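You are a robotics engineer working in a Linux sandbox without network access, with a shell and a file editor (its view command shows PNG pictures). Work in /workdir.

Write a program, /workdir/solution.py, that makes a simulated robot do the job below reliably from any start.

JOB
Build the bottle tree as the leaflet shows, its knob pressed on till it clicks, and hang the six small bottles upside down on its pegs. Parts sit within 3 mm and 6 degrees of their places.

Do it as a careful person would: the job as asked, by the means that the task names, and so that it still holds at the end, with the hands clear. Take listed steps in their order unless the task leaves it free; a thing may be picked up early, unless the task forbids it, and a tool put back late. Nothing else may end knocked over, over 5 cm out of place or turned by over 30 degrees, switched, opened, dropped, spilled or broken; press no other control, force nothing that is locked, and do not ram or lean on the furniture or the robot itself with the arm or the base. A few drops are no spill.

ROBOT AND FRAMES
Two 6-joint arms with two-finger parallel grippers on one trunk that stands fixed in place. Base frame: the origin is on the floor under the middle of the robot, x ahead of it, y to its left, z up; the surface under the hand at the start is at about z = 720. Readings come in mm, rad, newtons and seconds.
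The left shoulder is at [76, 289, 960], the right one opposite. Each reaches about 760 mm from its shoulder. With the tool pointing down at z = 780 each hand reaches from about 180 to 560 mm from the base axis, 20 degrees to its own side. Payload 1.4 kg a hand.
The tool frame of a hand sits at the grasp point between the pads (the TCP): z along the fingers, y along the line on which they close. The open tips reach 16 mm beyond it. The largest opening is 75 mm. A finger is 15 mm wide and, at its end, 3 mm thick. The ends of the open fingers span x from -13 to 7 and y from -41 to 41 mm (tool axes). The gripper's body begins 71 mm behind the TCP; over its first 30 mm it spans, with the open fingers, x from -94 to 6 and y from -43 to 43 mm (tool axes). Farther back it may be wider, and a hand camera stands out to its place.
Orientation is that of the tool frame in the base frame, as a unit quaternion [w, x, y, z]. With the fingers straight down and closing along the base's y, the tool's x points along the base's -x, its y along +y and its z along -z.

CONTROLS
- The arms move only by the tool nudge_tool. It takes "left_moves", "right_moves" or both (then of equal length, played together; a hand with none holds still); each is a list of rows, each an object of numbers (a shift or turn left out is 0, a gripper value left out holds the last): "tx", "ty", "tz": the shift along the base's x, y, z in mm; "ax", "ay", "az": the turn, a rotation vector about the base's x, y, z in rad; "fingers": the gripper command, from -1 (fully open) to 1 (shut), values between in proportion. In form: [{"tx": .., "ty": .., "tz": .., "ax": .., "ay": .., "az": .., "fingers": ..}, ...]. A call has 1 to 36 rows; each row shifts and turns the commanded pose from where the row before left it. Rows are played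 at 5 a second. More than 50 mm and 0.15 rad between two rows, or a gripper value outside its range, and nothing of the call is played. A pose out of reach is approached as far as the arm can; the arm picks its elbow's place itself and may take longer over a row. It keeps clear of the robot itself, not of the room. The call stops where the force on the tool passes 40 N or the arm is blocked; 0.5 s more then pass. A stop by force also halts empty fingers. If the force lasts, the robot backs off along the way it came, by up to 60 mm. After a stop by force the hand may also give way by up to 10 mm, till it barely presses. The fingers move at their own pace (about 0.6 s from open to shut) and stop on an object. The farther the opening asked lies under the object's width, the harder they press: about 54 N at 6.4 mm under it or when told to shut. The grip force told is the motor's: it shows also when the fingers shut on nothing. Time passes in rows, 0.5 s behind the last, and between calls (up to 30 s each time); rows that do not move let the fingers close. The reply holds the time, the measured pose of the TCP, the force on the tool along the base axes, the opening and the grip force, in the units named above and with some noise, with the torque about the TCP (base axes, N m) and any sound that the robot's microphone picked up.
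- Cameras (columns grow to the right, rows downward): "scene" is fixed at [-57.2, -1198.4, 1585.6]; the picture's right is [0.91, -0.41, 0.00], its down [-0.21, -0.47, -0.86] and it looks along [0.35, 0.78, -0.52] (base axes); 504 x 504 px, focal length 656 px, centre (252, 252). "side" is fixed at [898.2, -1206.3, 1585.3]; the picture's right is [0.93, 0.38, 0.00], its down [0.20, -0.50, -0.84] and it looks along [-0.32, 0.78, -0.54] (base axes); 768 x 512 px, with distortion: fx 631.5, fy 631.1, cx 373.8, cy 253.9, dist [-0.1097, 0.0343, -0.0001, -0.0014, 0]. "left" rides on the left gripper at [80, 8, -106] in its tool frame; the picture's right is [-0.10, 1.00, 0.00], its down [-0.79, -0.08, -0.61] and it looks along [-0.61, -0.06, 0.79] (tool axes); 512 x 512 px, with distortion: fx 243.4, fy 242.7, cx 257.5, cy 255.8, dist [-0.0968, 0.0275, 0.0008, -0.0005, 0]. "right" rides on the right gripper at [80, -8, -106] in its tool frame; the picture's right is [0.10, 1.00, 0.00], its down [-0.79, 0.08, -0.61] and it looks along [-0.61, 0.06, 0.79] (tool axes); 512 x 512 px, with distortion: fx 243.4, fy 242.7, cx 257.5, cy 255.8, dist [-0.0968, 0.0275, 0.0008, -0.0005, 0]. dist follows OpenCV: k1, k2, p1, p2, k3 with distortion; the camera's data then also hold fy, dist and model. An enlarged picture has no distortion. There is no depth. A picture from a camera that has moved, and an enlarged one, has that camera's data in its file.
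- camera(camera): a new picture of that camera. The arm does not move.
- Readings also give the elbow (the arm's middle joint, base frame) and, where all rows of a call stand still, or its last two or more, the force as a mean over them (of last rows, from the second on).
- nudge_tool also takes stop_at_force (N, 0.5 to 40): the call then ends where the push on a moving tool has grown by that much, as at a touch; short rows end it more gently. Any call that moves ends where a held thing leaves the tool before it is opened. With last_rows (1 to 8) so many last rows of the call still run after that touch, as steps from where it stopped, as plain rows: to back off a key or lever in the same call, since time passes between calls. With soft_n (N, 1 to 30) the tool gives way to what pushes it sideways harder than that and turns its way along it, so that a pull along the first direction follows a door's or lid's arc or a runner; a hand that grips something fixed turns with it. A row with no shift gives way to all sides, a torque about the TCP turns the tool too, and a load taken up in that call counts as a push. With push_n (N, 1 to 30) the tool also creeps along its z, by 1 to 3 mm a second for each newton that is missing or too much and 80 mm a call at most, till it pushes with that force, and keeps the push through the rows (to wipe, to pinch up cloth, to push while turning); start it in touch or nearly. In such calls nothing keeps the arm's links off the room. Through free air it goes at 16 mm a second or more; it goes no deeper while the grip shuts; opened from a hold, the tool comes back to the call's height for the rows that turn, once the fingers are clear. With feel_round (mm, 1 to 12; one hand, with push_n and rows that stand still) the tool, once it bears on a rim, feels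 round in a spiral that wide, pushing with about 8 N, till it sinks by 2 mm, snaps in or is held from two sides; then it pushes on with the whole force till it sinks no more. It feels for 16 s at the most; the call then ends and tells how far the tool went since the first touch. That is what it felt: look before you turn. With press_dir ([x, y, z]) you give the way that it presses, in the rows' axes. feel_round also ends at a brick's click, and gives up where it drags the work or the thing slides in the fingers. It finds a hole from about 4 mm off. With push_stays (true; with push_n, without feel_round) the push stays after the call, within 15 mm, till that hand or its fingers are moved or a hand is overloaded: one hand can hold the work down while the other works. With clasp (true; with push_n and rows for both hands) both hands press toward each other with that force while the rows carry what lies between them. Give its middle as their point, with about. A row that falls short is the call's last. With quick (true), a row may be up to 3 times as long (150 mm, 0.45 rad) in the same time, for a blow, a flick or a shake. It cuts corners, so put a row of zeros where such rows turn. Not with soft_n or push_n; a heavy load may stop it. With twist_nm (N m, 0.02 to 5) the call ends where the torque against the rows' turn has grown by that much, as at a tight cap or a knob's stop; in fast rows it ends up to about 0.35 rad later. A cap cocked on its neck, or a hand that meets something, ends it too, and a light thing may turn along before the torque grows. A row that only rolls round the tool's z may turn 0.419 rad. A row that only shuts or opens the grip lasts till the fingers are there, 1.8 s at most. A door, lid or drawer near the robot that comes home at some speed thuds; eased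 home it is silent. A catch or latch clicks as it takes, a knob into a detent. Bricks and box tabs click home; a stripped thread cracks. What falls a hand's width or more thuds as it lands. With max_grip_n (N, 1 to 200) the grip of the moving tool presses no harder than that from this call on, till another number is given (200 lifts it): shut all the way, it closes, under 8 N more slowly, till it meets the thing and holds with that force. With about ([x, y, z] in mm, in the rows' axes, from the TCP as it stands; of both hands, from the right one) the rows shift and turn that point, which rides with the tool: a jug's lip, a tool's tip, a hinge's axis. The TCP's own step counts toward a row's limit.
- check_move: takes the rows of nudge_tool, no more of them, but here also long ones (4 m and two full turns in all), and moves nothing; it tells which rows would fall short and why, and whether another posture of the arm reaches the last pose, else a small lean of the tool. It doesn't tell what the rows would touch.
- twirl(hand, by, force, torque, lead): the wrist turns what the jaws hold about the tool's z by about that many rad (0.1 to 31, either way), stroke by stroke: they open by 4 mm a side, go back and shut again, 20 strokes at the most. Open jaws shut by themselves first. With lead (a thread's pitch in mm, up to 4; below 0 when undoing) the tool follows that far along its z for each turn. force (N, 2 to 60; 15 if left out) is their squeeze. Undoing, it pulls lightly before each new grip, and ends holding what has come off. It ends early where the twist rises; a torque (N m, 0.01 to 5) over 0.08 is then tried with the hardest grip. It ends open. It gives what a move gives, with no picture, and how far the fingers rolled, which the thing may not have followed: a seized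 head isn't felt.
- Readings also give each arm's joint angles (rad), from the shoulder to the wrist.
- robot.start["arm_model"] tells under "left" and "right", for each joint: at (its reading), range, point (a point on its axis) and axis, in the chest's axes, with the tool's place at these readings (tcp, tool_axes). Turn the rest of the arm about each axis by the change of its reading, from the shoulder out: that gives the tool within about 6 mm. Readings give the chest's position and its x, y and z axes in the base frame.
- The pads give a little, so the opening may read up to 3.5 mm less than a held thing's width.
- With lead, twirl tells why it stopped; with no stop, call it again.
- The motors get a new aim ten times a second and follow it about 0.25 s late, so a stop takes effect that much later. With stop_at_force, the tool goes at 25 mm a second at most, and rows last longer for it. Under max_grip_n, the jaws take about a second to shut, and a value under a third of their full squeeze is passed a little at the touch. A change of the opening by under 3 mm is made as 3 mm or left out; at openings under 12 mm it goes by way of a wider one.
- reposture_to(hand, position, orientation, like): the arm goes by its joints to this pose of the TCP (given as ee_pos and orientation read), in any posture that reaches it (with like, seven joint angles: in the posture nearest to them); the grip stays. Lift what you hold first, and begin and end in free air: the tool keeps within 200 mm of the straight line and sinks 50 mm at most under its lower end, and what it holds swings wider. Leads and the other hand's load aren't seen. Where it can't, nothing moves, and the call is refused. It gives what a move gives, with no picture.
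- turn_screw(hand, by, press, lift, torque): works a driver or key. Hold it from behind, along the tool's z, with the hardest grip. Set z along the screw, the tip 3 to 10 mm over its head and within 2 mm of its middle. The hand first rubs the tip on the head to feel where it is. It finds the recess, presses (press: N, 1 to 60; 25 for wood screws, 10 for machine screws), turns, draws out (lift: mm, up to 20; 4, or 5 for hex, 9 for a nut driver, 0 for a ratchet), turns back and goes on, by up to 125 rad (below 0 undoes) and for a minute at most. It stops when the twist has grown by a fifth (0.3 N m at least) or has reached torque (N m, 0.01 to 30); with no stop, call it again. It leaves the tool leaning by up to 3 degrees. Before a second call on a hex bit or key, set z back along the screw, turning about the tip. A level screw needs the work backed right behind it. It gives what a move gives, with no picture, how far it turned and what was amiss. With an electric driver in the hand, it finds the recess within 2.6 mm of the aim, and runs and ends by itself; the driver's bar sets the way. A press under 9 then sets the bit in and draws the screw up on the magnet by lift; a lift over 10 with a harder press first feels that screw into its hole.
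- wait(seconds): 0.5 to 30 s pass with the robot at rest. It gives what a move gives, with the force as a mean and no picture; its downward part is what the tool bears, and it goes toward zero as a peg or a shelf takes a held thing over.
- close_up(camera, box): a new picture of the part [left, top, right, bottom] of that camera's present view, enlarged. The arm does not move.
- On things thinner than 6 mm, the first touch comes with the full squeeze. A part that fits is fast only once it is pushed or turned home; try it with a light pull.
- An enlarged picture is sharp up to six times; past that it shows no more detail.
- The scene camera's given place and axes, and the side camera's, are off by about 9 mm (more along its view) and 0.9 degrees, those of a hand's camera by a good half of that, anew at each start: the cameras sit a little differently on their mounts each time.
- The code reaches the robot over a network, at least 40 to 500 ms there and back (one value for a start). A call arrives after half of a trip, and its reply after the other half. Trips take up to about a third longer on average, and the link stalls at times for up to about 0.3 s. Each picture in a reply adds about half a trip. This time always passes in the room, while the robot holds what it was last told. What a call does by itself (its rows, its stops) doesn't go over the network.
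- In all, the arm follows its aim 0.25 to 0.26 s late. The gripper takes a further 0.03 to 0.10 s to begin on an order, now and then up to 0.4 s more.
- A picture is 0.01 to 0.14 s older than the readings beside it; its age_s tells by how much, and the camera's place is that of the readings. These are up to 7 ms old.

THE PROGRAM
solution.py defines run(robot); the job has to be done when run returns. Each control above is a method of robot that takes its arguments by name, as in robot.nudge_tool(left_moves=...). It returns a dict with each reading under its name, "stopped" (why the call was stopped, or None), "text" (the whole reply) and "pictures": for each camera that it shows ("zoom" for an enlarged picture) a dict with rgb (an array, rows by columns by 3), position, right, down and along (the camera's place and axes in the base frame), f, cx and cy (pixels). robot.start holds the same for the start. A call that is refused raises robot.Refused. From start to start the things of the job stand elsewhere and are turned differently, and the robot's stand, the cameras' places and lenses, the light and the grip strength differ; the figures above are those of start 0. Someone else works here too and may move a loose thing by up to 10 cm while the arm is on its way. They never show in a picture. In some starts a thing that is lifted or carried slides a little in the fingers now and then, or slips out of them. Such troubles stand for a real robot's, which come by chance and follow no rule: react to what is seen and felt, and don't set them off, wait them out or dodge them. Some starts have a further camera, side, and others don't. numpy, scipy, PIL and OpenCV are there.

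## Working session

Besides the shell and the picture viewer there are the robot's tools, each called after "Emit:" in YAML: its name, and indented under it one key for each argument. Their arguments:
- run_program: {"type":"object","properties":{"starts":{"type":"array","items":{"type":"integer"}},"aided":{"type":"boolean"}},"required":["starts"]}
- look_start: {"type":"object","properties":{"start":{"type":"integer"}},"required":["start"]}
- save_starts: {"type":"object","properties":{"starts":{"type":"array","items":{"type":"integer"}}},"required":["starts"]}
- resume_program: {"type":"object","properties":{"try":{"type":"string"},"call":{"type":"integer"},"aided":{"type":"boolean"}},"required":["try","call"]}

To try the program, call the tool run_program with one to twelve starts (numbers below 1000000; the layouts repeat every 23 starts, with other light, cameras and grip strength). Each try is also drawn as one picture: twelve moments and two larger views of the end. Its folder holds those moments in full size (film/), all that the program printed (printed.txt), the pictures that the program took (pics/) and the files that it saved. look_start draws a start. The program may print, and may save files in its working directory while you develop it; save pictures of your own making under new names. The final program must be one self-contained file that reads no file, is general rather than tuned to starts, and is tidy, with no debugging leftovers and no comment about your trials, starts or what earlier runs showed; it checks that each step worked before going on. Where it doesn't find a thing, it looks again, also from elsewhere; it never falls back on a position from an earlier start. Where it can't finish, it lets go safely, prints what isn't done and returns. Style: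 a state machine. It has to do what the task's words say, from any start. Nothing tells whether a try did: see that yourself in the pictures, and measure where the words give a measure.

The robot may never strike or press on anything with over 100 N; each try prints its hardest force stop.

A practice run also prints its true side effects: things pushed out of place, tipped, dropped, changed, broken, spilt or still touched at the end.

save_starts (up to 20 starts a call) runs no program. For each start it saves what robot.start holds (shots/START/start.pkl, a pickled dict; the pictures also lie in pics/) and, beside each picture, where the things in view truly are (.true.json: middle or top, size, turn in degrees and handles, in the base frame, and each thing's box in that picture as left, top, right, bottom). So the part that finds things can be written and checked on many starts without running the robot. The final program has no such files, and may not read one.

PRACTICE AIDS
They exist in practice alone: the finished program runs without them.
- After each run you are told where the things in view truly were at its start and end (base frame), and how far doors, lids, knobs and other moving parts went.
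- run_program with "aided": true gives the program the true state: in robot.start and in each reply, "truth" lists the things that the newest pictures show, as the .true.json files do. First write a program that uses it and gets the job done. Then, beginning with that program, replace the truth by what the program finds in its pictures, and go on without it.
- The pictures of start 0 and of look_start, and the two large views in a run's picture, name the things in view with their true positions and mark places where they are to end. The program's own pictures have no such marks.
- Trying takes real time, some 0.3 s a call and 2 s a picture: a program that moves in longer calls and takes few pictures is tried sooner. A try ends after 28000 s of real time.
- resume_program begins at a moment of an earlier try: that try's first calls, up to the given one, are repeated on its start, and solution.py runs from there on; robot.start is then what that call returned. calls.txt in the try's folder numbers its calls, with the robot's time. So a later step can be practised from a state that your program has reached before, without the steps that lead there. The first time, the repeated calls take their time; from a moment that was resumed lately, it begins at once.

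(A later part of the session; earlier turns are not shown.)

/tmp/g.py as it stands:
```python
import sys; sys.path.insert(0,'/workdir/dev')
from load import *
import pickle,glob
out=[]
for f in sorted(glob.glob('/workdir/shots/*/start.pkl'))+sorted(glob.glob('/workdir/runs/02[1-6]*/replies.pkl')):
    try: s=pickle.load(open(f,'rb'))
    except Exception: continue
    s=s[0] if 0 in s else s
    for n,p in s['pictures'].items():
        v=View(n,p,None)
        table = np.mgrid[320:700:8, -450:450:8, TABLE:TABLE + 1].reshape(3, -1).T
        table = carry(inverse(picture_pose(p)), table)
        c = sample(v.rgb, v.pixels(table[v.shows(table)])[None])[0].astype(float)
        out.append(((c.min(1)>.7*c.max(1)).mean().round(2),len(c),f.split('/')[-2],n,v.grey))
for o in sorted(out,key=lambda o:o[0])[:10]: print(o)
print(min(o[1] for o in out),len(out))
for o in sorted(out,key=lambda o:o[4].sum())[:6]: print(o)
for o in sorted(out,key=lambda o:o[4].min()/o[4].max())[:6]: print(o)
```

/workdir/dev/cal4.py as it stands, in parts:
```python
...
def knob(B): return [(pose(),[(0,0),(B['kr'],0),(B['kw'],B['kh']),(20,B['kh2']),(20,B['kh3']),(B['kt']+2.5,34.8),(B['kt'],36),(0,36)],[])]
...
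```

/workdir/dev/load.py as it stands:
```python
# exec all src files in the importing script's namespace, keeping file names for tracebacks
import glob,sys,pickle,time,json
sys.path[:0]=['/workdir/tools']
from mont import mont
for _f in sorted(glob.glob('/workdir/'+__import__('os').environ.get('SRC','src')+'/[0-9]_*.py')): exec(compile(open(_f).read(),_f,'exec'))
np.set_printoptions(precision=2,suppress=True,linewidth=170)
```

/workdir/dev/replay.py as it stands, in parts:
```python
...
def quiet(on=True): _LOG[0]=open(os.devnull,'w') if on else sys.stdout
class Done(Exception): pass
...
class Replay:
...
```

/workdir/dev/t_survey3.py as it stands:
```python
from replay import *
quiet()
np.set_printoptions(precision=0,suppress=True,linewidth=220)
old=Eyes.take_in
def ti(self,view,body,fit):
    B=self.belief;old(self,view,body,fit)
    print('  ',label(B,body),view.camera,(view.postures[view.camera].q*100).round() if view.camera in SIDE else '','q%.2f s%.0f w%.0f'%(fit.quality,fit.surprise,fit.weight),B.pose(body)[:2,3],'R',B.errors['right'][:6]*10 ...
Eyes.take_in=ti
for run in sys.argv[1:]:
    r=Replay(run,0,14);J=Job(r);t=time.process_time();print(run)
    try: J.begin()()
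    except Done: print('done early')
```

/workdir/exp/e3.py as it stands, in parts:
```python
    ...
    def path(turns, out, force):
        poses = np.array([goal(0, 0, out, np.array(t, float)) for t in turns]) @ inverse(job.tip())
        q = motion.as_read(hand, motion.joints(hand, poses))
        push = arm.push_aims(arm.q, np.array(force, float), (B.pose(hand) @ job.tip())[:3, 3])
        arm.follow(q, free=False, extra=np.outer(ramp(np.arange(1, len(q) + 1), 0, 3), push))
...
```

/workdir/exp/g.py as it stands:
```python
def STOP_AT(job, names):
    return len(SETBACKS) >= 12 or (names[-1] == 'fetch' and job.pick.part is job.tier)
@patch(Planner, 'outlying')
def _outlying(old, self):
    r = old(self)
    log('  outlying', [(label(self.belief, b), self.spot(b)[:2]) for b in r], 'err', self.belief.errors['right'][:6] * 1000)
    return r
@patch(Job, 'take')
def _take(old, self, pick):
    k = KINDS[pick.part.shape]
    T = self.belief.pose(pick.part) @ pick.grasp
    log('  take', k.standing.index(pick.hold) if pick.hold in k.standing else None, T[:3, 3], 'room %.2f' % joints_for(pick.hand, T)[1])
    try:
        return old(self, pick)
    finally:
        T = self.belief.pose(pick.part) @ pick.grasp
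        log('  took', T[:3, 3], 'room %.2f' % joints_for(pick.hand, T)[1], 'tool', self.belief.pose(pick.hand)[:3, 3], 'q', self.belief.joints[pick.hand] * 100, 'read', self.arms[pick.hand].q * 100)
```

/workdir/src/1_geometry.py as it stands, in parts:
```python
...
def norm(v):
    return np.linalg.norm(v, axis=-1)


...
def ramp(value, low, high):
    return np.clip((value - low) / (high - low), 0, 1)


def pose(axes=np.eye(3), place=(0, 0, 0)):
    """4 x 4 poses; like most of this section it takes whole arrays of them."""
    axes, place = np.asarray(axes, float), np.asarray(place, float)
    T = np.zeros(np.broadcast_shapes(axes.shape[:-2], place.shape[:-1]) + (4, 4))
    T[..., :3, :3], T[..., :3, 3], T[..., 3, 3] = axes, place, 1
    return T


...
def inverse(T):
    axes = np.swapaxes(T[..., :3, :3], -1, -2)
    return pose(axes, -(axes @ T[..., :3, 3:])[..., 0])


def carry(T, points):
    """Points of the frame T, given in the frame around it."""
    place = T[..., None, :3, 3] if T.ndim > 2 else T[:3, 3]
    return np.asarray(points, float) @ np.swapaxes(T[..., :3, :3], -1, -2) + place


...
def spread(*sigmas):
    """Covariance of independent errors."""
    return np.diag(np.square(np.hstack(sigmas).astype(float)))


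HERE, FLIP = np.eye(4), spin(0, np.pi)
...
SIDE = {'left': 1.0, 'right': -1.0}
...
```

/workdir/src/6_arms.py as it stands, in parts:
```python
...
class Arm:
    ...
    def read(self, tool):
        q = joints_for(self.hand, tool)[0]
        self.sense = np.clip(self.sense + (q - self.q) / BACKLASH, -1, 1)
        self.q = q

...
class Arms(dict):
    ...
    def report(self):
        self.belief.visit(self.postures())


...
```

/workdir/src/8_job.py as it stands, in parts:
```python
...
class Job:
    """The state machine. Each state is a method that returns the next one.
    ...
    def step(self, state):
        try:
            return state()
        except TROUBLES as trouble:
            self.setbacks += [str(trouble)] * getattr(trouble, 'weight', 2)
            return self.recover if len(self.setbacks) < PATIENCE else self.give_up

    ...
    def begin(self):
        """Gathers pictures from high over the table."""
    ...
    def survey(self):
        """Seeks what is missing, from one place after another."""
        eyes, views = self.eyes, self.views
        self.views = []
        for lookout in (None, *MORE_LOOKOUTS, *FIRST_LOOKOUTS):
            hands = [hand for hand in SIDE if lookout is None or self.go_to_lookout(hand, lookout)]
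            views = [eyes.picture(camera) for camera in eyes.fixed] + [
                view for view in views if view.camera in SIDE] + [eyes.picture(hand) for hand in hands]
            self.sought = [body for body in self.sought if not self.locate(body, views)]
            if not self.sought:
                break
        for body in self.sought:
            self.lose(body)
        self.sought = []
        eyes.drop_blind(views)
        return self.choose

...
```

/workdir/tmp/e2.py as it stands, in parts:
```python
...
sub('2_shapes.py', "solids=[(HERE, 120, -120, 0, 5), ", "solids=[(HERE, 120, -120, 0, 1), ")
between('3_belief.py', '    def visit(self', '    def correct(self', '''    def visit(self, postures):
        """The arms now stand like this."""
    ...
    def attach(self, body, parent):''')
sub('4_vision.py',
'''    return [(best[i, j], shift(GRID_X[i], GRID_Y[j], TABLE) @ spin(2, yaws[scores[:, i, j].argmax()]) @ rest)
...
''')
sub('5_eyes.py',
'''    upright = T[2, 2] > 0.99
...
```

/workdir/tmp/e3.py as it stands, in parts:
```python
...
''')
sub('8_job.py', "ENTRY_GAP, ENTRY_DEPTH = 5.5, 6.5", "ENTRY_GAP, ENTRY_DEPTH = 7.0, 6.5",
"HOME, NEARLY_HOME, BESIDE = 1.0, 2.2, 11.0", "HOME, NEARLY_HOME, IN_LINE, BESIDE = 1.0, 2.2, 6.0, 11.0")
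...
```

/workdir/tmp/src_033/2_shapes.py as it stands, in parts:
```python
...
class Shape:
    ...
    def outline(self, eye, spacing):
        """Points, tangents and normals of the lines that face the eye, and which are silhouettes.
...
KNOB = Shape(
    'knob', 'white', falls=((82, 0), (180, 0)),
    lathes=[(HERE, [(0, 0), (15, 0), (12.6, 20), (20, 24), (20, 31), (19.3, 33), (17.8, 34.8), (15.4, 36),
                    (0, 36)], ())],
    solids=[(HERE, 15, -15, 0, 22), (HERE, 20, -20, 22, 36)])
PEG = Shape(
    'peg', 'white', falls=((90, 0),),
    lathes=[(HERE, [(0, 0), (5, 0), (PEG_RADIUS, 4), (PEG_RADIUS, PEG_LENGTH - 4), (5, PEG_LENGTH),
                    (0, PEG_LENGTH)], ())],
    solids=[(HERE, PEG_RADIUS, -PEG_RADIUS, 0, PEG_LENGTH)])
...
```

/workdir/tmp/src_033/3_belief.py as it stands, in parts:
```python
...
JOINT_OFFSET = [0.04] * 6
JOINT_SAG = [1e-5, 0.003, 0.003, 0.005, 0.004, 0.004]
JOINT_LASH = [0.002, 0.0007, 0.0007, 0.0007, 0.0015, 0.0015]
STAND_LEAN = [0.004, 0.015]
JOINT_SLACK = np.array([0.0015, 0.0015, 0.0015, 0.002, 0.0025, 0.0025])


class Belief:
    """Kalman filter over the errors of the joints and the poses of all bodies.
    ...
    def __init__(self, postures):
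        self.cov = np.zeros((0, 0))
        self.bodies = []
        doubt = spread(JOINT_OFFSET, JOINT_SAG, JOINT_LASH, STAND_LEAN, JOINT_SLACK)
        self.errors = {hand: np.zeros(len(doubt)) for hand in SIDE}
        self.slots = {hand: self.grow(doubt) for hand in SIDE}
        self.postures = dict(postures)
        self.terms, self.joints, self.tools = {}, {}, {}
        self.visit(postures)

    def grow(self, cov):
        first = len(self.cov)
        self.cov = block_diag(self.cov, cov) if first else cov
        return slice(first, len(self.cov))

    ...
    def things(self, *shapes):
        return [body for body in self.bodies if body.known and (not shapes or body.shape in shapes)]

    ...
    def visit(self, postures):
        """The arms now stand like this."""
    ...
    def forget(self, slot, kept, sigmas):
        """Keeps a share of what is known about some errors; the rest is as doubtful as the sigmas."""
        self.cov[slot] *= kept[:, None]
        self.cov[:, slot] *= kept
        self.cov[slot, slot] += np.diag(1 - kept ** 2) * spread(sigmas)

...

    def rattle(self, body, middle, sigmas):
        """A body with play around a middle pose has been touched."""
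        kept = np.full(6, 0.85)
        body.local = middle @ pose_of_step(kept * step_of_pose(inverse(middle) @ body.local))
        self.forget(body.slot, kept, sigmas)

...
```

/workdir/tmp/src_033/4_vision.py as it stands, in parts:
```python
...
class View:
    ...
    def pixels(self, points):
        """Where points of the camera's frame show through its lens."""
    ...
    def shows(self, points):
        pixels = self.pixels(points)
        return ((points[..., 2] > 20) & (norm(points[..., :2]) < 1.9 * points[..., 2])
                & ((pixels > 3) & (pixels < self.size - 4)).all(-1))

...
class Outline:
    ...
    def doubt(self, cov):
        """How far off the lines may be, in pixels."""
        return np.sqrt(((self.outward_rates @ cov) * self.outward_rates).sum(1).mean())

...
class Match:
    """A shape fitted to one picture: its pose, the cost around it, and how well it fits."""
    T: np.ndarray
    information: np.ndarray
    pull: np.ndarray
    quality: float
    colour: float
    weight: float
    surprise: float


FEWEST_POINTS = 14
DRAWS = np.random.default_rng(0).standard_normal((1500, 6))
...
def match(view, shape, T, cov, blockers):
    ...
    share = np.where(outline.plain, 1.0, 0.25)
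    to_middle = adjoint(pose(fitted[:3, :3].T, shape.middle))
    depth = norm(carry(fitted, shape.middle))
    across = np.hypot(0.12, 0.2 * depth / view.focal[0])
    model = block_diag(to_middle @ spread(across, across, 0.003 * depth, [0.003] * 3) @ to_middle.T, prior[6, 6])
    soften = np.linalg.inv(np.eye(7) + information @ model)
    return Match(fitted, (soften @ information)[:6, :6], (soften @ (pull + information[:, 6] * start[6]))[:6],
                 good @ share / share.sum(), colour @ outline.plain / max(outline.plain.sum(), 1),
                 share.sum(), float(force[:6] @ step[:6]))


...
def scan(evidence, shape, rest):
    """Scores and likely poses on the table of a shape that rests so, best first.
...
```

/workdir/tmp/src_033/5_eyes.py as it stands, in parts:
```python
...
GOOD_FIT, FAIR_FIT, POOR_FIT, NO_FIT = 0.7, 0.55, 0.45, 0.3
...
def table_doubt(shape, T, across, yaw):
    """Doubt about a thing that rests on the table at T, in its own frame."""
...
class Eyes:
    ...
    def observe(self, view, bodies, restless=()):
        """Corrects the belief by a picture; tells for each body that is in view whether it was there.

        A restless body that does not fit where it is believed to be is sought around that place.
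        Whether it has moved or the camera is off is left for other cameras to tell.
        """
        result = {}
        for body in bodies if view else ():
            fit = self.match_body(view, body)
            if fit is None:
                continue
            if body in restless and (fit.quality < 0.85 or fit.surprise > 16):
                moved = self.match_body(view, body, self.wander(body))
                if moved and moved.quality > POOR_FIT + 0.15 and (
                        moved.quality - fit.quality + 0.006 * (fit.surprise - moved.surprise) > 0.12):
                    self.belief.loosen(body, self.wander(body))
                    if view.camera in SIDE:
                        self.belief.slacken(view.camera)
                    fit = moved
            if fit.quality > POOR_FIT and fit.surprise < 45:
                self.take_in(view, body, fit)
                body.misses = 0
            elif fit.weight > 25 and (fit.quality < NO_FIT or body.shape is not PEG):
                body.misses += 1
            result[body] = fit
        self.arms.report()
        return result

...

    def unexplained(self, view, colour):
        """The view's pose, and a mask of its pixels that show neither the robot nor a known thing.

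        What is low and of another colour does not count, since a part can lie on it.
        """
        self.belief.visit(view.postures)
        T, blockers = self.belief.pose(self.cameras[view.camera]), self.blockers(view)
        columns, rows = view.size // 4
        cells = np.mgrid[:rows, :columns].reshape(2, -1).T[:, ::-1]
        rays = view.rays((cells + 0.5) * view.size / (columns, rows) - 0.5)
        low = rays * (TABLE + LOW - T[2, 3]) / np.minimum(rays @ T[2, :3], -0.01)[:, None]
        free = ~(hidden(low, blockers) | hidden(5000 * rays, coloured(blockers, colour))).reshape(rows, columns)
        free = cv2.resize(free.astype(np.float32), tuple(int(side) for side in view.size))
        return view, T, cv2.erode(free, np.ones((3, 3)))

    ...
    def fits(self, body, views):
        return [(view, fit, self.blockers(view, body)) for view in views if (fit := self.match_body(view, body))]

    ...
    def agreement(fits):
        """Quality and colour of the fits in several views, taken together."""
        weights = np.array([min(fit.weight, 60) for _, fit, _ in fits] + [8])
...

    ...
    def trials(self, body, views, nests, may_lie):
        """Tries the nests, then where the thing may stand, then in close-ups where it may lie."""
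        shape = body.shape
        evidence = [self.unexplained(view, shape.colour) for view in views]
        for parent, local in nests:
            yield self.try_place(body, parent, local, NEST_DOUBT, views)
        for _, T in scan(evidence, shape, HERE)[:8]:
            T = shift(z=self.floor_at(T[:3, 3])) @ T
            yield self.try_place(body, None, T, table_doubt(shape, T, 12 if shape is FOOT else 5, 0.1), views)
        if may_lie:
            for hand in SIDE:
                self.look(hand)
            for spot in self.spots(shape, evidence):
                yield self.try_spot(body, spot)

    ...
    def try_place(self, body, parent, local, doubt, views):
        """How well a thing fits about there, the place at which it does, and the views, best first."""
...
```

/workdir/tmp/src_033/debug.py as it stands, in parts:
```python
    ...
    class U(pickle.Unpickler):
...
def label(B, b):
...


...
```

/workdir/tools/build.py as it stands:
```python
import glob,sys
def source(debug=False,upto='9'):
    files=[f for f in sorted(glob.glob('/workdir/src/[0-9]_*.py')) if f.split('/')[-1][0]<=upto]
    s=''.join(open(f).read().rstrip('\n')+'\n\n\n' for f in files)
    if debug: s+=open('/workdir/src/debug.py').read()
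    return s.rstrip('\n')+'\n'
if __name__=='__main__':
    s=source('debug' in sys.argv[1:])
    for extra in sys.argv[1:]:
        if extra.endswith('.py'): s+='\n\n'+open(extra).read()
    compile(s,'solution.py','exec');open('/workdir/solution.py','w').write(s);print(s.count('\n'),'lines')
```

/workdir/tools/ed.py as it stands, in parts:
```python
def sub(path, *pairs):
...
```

```bash
cd /workdir/dev && cat par.sh && cat > t_survey4.py <<'E'
# survey on recorded first views, with the prior of the joint offsets shifted at random
from replay import *
quiet()
import copy
TRUE={'right':np.array([10,-55,5,-88,-3,44])/1000,'left':np.array([15,15,0,44,-39,-27])/1000}
N=int(os.environ.get('N',4));SD=float(os.environ.get('SD',0.04))
def score(J,views,cam):
    E=J.eyes
    return E.agreement([f for b in J.belief.things() if b.shape is not PEG for f in E.fits(b,[v for v in views if v.camera==cam])])[0]
for run in sys.argv[1:]:
    out=[]
    for k in range(N):
        r=Replay(run,0,14);J=Job(r);rng=np.random.default_rng(k+int(run[-3:])*100)
        for h in SIDE:
            if k: J.belief.errors[h][:6]=TRUE[h]*run.startswith('035')-rng.normal(0,SD,6)*(0.5,1,1,1,1,1)
        J.begin();seen=[]
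        old=J.locate
        def loc(b,v): seen[:]=v;return old(b,v)
        J.locate=loc
        J.go_to_lookout=lambda *a:(_ for _ in ()).throw(Done())
        try: J.survey()
        except Done:
            if hasattr(J.eyes,'realign'):
                J.eyes.realign(seen)
        out.append('%.2f/%.2f%s'%(score(J,seen,'left'),score(J,seen,'right'),''.join(' -'+label(J.belief,b) for b in J.belief.bodies if b.shape and not b.known and b.shape is not PEG)))
    print(run,' | '.join(out),flush=True)
E
export OMP_NUM_THREADS=1 OPENBLAS_NUM_THREADS=1; time ./par.sh t_survey4.py "$(echo 035_start{404,335,358,381})" "$(echo 035_start{427,450,473,496})"
```

```text
#!/bin/bash
# par.sh script "args1" "args2"
export OMP_NUM_THREADS=1 OPENBLAS_NUM_THREADS=1
cd /workdir/dev
python $1 $2 > ../tmp/o1.txt 2>&1 &
python $1 $3 > ../tmp/o2.txt 2>&1
wait; cat ../tmp/o1.txt ../tmp/o2.txt
035_start404 0.88/0.91 | 0.88/0.91 | 0.88/0.90 | 0.88/0.91
035_start335 0.92/0.87 | 0.92/0.87 | 0.92/0.87 | 0.92/0.87
035_start358 0.91/0.93 | 0.91/0.92 | 0.91/0.93 | 0.91/0.93
035_start381 0.90/0.92 | 0.90/0.92 | 0.90/0.92 | 0.90/0.92
035_start427 0.90/0.93 | 0.90/0.92 | 0.90/0.93 | 0.90/0.92
035_start450 0.91/0.92 | 0.91/0.92 | 0.91/0.87 | 0.91/0.92
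035_start473 0.90/0.90 | 0.90/0.92 | 0.90/0.93 | 0.91/0.90 -tier0
035_start496 0.87/0.44 -knob0 | 0.89/0.91 | 0.89/0.91 | 0.89/0.91 -knob0
real	3m50.191s
user	7m32.680s
sys	0m1.438s
```

```bash
cd /workdir && python - <<'E'
import sys
sys.path.insert(0,'tools')
from ed import *
sub('3_belief.py','''JOINT_SLACK = np.array([0.0015, 0.0015, 0.0015, 0.002, 0.0025, 0.0025])
''','''JOINT_SLACK = np.array([0.0015, 0.0015, 0.0015, 0.002, 0.0025, 0.0025])
ARM_ERRORS = np.r_[JOINT_OFFSET, JOINT_SAG, JOINT_LASH, STAND_LEAN, JOINT_SLACK]
''','''        doubt = spread(JOINT_OFFSET, JOINT_SAG, JOINT_LASH, STAND_LEAN, JOINT_SLACK)
        self.errors = {hand: np.zeros(len(doubt)) for hand in SIDE}
        self.slots = {hand: self.grow(doubt) for hand in SIDE}
''','''        self.errors = {hand: np.zeros_like(ARM_ERRORS) for hand in SIDE}
        self.slots = {hand: self.grow(spread(ARM_ERRORS)) for hand in SIDE}
''','''    def rattle(self, body, middle, sigmas):''','''    def unlearn(self, hand):
        self.errors[hand] = np.zeros_like(ARM_ERRORS)
        self.forget(self.slots[hand], np.zeros_like(ARM_ERRORS), ARM_ERRORS)

    def rattle(self, body, middle, sigmas):''')
sub('5_eyes.py','''    def unexplained(self, view, colour):''','''    def realign(self, views):
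        """An arm whose pictures keep missing the known things has been misjudged, and is learned anew."""
        things = [body for body in self.belief.things() if body.parent is None]
        for hand in SIDE:
            own = [view for view in views if view.camera == hand]
            fits = [fit for body in things for fit in self.fits(body, own)]
            if len(own) > 2 and self.agreement(fits)[0] < GOOD_FIT:
                self.belief.unlearn(hand)
                for view in own:
                    self.observe(view, things)
        self.arms.report()

    def unexplained(self, view, colour):''')
sub('8_job.py','''            if not self.sought:
                break
''','''            if not self.pick:
                eyes.realign(views)
            if not self.sought:
                break
''')
E
cd dev; sed -i 's/^        except Done:$/        except Done: pass/; /hasattr(J.eyes,.realign.)/d; /J.eyes.realign(seen)/d' t_survey4.py
python - <<'E'
s=open('/workdir/dev/t_survey4.py').read()
s=s.replace("for run in sys.argv[1:]:","""U=[]
_un=Belief.unlearn
def un(B,h): U.append(h[0].upper());_un(B,h)
Belief.unlearn=un
for run in sys.argv[1:]:""").replace("        out.append('%.2f/%.2f%s'%(","        out.append(''.join(U)+'%.2f/%.2f%s'%(").replace("        J.begin();seen=[]","        J.begin();seen=[];U.clear()")
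open('/workdir/dev/t_survey4.py','w').write(s)
E
export OMP_NUM_THREADS=1 OPENBLAS_NUM_THREADS=1; time SD=0.07 N=5 ./par.sh t_survey4.py "$(echo 035_start{404,335,358,381})" "$(echo 035_start{427,450,473,496})"
```

```text
035_start404 0.88/0.91 | 0.88/0.91 | 0.88/0.90 | 0.87/0.91 | 0.88/0.91
035_start335 0.92/0.87 | 0.92/0.88 | 0.92/0.87 | 0.92/0.87 | 0.92/0.87
035_start358 0.91/0.93 | 0.91/0.93 | 0.91/0.92 | 0.91/0.93 | 0.91/0.93
035_start381 0.90/0.92 | 0.90/0.93 | 0.90/0.92 | 0.90/0.92 | 0.90/0.92
035_start427 0.90/0.93 | 0.90/0.92 | 0.90/0.92 | 0.91/0.92 -foot0 | 0.90/0.92
035_start450 0.91/0.92 | 0.91/0.73 | 0.91/0.92 | 0.91/0.92 | 0.91/0.92
035_start473 0.90/0.90 | 0.91/0.91 | 0.90/0.92 | 0.90/0.92 | 0.90/0.92
035_start496 R0.88/0.62 -knob0 | 0.86/0.83 | 0.90/0.92 -knob0 | 0.90/0.92 -knob0 | L0.81/0.91 -bott5 -knob0
real	5m24.912s
user	10m40.166s
sys	0m2.123s
```

```bash
cd /workdir && python - <<'E'
import sys
sys.path.insert(0,'tools')
from ed import *
sub('4_vision.py','''    """A shape fitted to one picture: its pose, the cost around it, and how well it fits."""''',
'''    """A shape fitted to one picture: its pose, the cost around it, how well it fits, and the mm searched."""''',
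'''    surprise: float

''','''    surprise: float
    scope: float

''','''                 share.sum(), float(force[:6] @ step[:6]))''','''                 share.sum(), float(force[:6] @ step[:6]), outline.doubt(cov) / outline.scale.mean())''')
sub('5_eyes.py','''        Whether it has moved or the camera is off is left for other cameras to tell.
''','''        Whether it has moved or the camera is off is left for other cameras to tell.
        A wide search can hit on wrong edges, so its fit has to be the better.
''','''            if fit.quality > POOR_FIT and fit.surprise < 45:''','''            if fit.quality > POOR_FIT + 0.2 * ramp(fit.scope, 9, 15) and fit.surprise < 45:''')
E
cd dev; sed -i "s/'q%.2f s%.0f w%.0f'%(fit.quality,fit.surprise,fit.weight)/'q%.2f s%.0f w%.0f sc%.0f'%(fit.quality,fit.surprise,fit.weight,fit.scope)/" t_survey3.py
export OMP_NUM_THREADS=1 OPENBLAS_NUM_THREADS=1; python t_survey3.py 035_start496 2>/dev/null | head -16 | cut -c1-170; time SD=0.07 N=5 ./par.sh t_survey4.py "$(echo 035_start{427,450})" "$(echo 035_start{473,496})"
```

```text
035_start496
   foot0 left [-48. -10.   3. 143.  -1.   5.] q0.83 s22 w76 sc41 [ 418. -155.] R [0. 0. 0. 0. 0. 0.] L [ -8. -69.  31.  97. -27.  34.]
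   foot0 right [ 48. -11.   1. 146.   2.  -3.] q0.85 s32 w119 sc36 [ 457. -143.] R [  57. -112.   72.  -37.   21.   -2.] L [ 26. -38.   9.  81. -21.  -2.]
   foot0 scene  q0.83 s12 w128 sc15 [ 464. -156.] R [  40. -103.   66.  -42.   11.   34.] L [  8.  -1. -17.  63. -22.  -7.]
   foot0 side  q0.78 s5 w147 sc14 [ 469. -156.] R [ 42. -90.  57. -48.   7.  49.] L [ 10.   8. -22.  58. -21. -10.]
   foot0 left [ 13. -33.  46.  90. -60.  23.] q0.77 s2 w137 sc10 [ 471. -156.] R [ 41. -84.  53. -51.   6.  52.] L [  7.   7. -21.  63. -25. -24.]
   foot0 right [-13. -33.  46.  90.  59. -23.] q0.91 s32 w118 sc7 [ 486. -152.] R [ 14. -52.  15. -62.   9.  18.] L [ 19.  19. -26.  54. -23. -35.]
   foot0 left [ 17.  -7.   5. 121.   1.  -0.] q0.68 s7 w35 sc5 [ 484. -150.] R [ 19. -54.  16. -60.  10.  18.] L [ 26.  20. -19.  59. -28. -32.]
   hold0 side  q0.86 s2 w59 sc7 [426. 146.] R [ 15. -60.  19. -56.  12.  14.] L [ 23.  18. -17.  60. -28. -32.]
   hold0 left [ 17.  -7.   5. 121.   1.  -0.] q0.81 s1 w73 sc4 [426. 145.] R [ 15. -60.  19. -56.  12.  14.] L [ 24.  20. -15.  55. -30. -29.]
   hold0 left [-48. -10.   3. 143.  -1.   5.] q0.80 s2 w70 sc2 [427. 144.] R [ 14. -59.  18. -57.  11.  14.] L [ 28.  20. -10.  52. -34. -29.]
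   hold0 right [ 48. -11.   1. 146.   2.  -3.] q0.78 s14 w73 sc4 [428. 143.] R [ 18. -65.  21. -69.   6.  40.] L [ 26.  19. -13.  49. -34. -34.]
   hold0 left [ 13. -33.  46.  90. -60.  23.] q0.77 s3 w73 sc3 [429. 143.] R [ 19. -64.  21. -70.   5.  41.] L [ 27.  19. -11.  46. -35. -34.]
   hold0 right [-13. -33.  46.  90.  59. -23.] q0.76 s3 w73 sc4 [429. 143.] R [ 17. -68.  21. -70.   5.  39.] L [ 27.  19. -12.  45. -35. -35.]
   hold0 scene  q0.66 s13 w73 sc2 [430. 141.] R [ 11. -77.  25. -67.   6.  38.] L [ 21.  25. -15.  45. -34. -34.]
   tier0 right [-17.  -7.   5. 121.   0.   1.] q0.96 s2 w68 sc10 [611. 119.] R [ 12. -81.  28. -67.   3.  39.] L [ 20.  26. -16.  44. -34. -35.]
035_start427 0.90/0.93 | 0.90/0.92 | 0.90/0.92 | 0.92/0.92 -foot0 | 0.90/0.92
035_start450 0.91/0.92 | 0.91/0.73 | 0.91/0.92 | 0.91/0.92 | 0.91/0.92
035_start473 0.90/0.90 | 0.91/0.91 | 0.90/0.92 | 0.90/0.92 | 0.90/0.92
035_start496 0.90/0.92 -knob0 | 0.86/0.83 | 0.90/0.91 -knob0 | 0.90/0.92 -knob0 | L0.82/0.91 -bott5
real	2m35.063s
user	5m4.846s
sys	0m1.176s
```

```bash
cd /workdir/dev && cat > t_knob.py <<'E'
from replay import *
quiet()
run=sys.argv[1]
r=Replay(run,0,14);J=Job(r);J.begin();seen=[]
old=J.locate
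def loc(b,v): seen[:]=v;return old(b,v)
J.locate=loc
J.go_to_lookout=lambda *a:(_ for _ in ()).throw(Done())
try: J.survey()
except Done: pass
E,B=J.eyes,J.belief
J.knob.known=False
ev=[E.unexplained(v,KNOB.colour) for v in seen]
pk=scan(ev,KNOB,HERE)
true=np.array([float(a) for a in sys.argv[2:4]])
for i,(s,T) in enumerate(pk[:40]):
    if i<8 or norm(T[:2,3]-true)<30:
        t=E.try_place(J.knob,None,T,table_doubt(KNOB,T,5,0.1),seen)
        f=E.fits(J.knob,seen)
        print(i,'%.2f'%s,T[:2,3],'q%.2f'%t[0],E.agreement(f),[(v.camera,round(x.quality,2),round(x.colour,2),round(x.weight)) for v,x,_ in f] if norm(T[:2,3]-true)<30 else '')
ims=[]
for v in seen:
    B.visit(v.postures);p=carry(inverse(B.pose(E.cameras[v.camera])),np.r_[true,738][None])
    if v.shows(p)[0]:
        x,y=v.pixels(p)[0];ims.append(cv2.resize(cv2.getRectSubPix(np.ascontiguousarray(v.rgb[...,::-1]),(90,90),(x,y)),(300,300),interpolation=cv2.INTER_CUBIC))
cv2.imwrite('../tmp/k.png',np.hstack(ims))
E
export OMP_NUM_THREADS=1 OPENBLAS_NUM_THREADS=1; python t_knob.py 035_start496 616 340
```

```text
0 0.27 [886.  80.] q0.21 [0.2 0.8] 
1 0.20 [778. -20.] q0.28 [0.3 0.9] 
2 0.20 [350. 316.] q0.15 [0.1 0.7] 
3 0.18 [786.  32.] q0.25 [0.3 0.9] 
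4 0.18 [778. 316.] q0.24 [0.2 0.9] 
5 0.17 [ 422. -732.] q0.10 [0.1 0.8] 
6 0.17 [774. 104.] q0.27 [0.3 0.8] 
7 0.16 [ 414. -300.] q0.17 [0.2 0.6] 
8 0.15 [602. 344.] q0.81 [0.8 0.8] [('scene', np.float64(0.79), np.float64(0.52), 53), ('left', np.float64(0.89), np.float64(0.96), 48), ('left', np.float64(0.86), np.float64(0.97), 50), ('right', np.float64(0.75), np.float64(0.77), 28), ('left', np.float64(0.85), np.float64(0.91), 49)]
```

View /workdir/tmp/k.png

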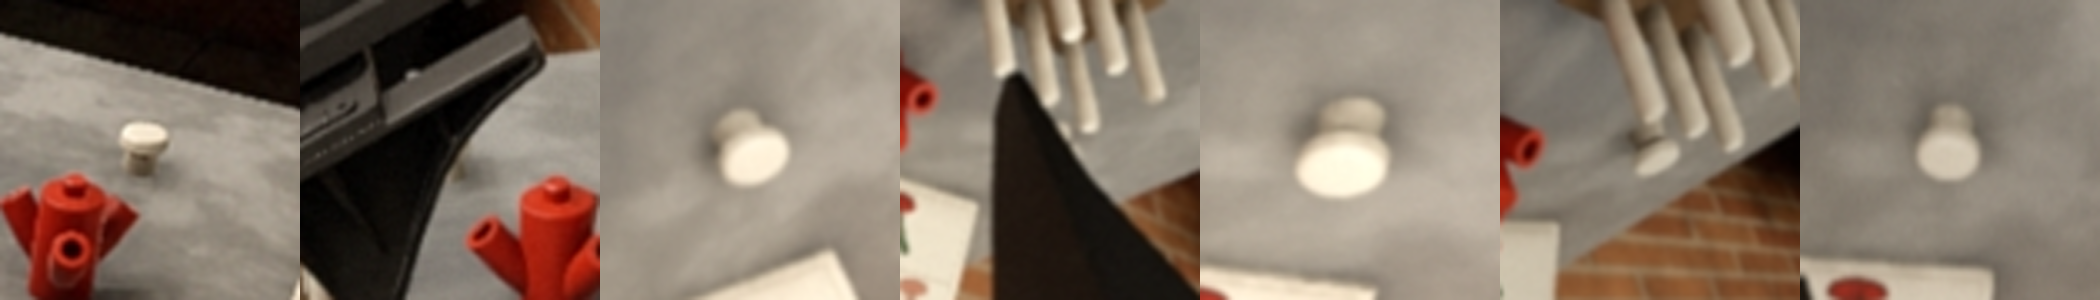

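```bash
cd /workdir && python - <<'E'
import sys
sys.path.insert(0,'tools')
from ed import *
sub('5_eyes.py','''        """Tries the nests, then where the thing may stand, then in close-ups where it may lie."""''',
'''        """Tries the nests, then where the thing may stand, then in close-ups where it may lie.

        The white knob hardly stands out from a pale table, so more places are tried for it.
        """''','''scan(evidence, shape, HERE)[:8]:''','''scan(evidence, shape, HERE)[:30 if shape is KNOB else 8]:''')
E
cd dev; export OMP_NUM_THREADS=1 OPENBLAS_NUM_THREADS=1; time ./par.sh t_all.py "$(seq -s' ' 0 11)" "$(seq -s' ' 12 22)" | cut -c1-150
```

```text
0 l.l.r.l.l.r.r.Tr.r>.Tr>.l>.r>.Tr>.Tr>.inspect 935 15s 248 27 8 11 
1 l.l.l.r.Tl.l.l.Tl.l>.r>.Tr>.r>.Tr>.Tr>.inspect 917 7s 244 8 0 7 
2 r.l.l.l.Tl.l.Tl.Tl.r>.Tr>.Tr>.r>.Tr>.TTr>.inspect 1009 7s 240 16 0 0 
3 l.l.r.l.l.l.r.Tl.r>.l>.Tr>.r>.Tr>.Tr>.inspect 964 12s 266 20 8 2 
4 l.l.l.r.r.r.r.Tl.r>.r>.Tr>.r>.Tr>.Tr>.inspect 926 12s 257 19 0 2 
5 gathlput_l.l.l.l.r.l.l.Tl.r>.r>.Tr>.r>.r>.Tr>.inspect 999 13s 294 14 0 1 
6 l.l.l.l.Tl.l.l.Tl.r>.r>.Tr>.r>.Tr>.Tr>.inspect 895 10s 258 12 0 0 
7 l.l.r.l.l.r.r.Tl.r>.l>.Tr>.r>.Tr>.Tr>.inspect 904 8s 240 17 0 2 
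8 l.lput_r.r.l.l.l.r.Tl.r>.Tr>.Tr>.r>.Tr>.Tr>.inspect 995 8s 272 5 0 0 
9 l.l.l.l.l.l.l.l.l>.r>.r>.l>.r>.Tr>.inspect 903 6s 242 14 0 11 
10 l.l.r.r.l.l.l.r.r>.Tr>.TTr>.r>.Tr>.Tr>.inspect 964 14s 265 26 6 10 
11 l.lput_r.l.r.Tl.l.r.Tl.r>.l>.Tr>.r>.Tr>.Tr>.inspect 963 7s 255 8 0 2 
12 l.l.r.l.l.l.r.Tl.r>.Tr>.Tl>.r>.Tr>.Tr>.inspect 940 7s 231 21 0 0 
13 gathrput_gathrput_l.l.r.r.r.l.r.Tl.r>.Tr>.Tr>.r>.Tr>.Tl>.inspect 1035 10s 243 40 0 0 
14 l.l.r.l.r.l.l.Tl.r>.l>.Tr>.r>.l>.Tr>.inspect 900 7s 249 6 0 0 
15 l.l.l.l.Tl.l.l.Tl.r>.l>.Tr>.r>.l>.Tr>.inspect 816 8s 212 25 0 0 
16 l.l.l.l.r.l.l.Tl.r>.l>.Tr>.r>.l>.Tr>.inspect 887 10s 231 21 0 5 
17 l.l.r.l.l.r.r.l.r>.l>.Tr>.r>.r>.Tr>.inspect 944 9s 255 10 0 38 
18 l.l.r.l.Tl.l.r.Tl.r>.l>.Tr>.r>.Tr>.Tr>.inspect 912 7s 231 19 0 1 
19 l.l.r.l.l.l.l.Tl.r>.Tr>.Tr>.r>.Tr>.Tr>.inspect 936 10s 236 35 0 0 
20 r.r.r.l.l.l.r.Tr.r>.Tr>.Tr>.r>.Tr>.Tr>.inspect 928 8s 253 15 0 0 
21 l.l.l.l.r.l.l.Tl.r>.l>.Tr>.r>.Tr>.Tr>.inspect 930 17s 265 21 8 0 
22 l.l.l.l.Tl.l.l.Tl.l>.r>.Tr>.r>.l>.Tr>.inspect 882 9s 250 16 0 1 
real	1m59.713s
user	3m35.178s
sys	0m4.405s
```

```bash
cd /workdir && python tools/build.py debug exp/g.py
```

```text
3035 lines
```

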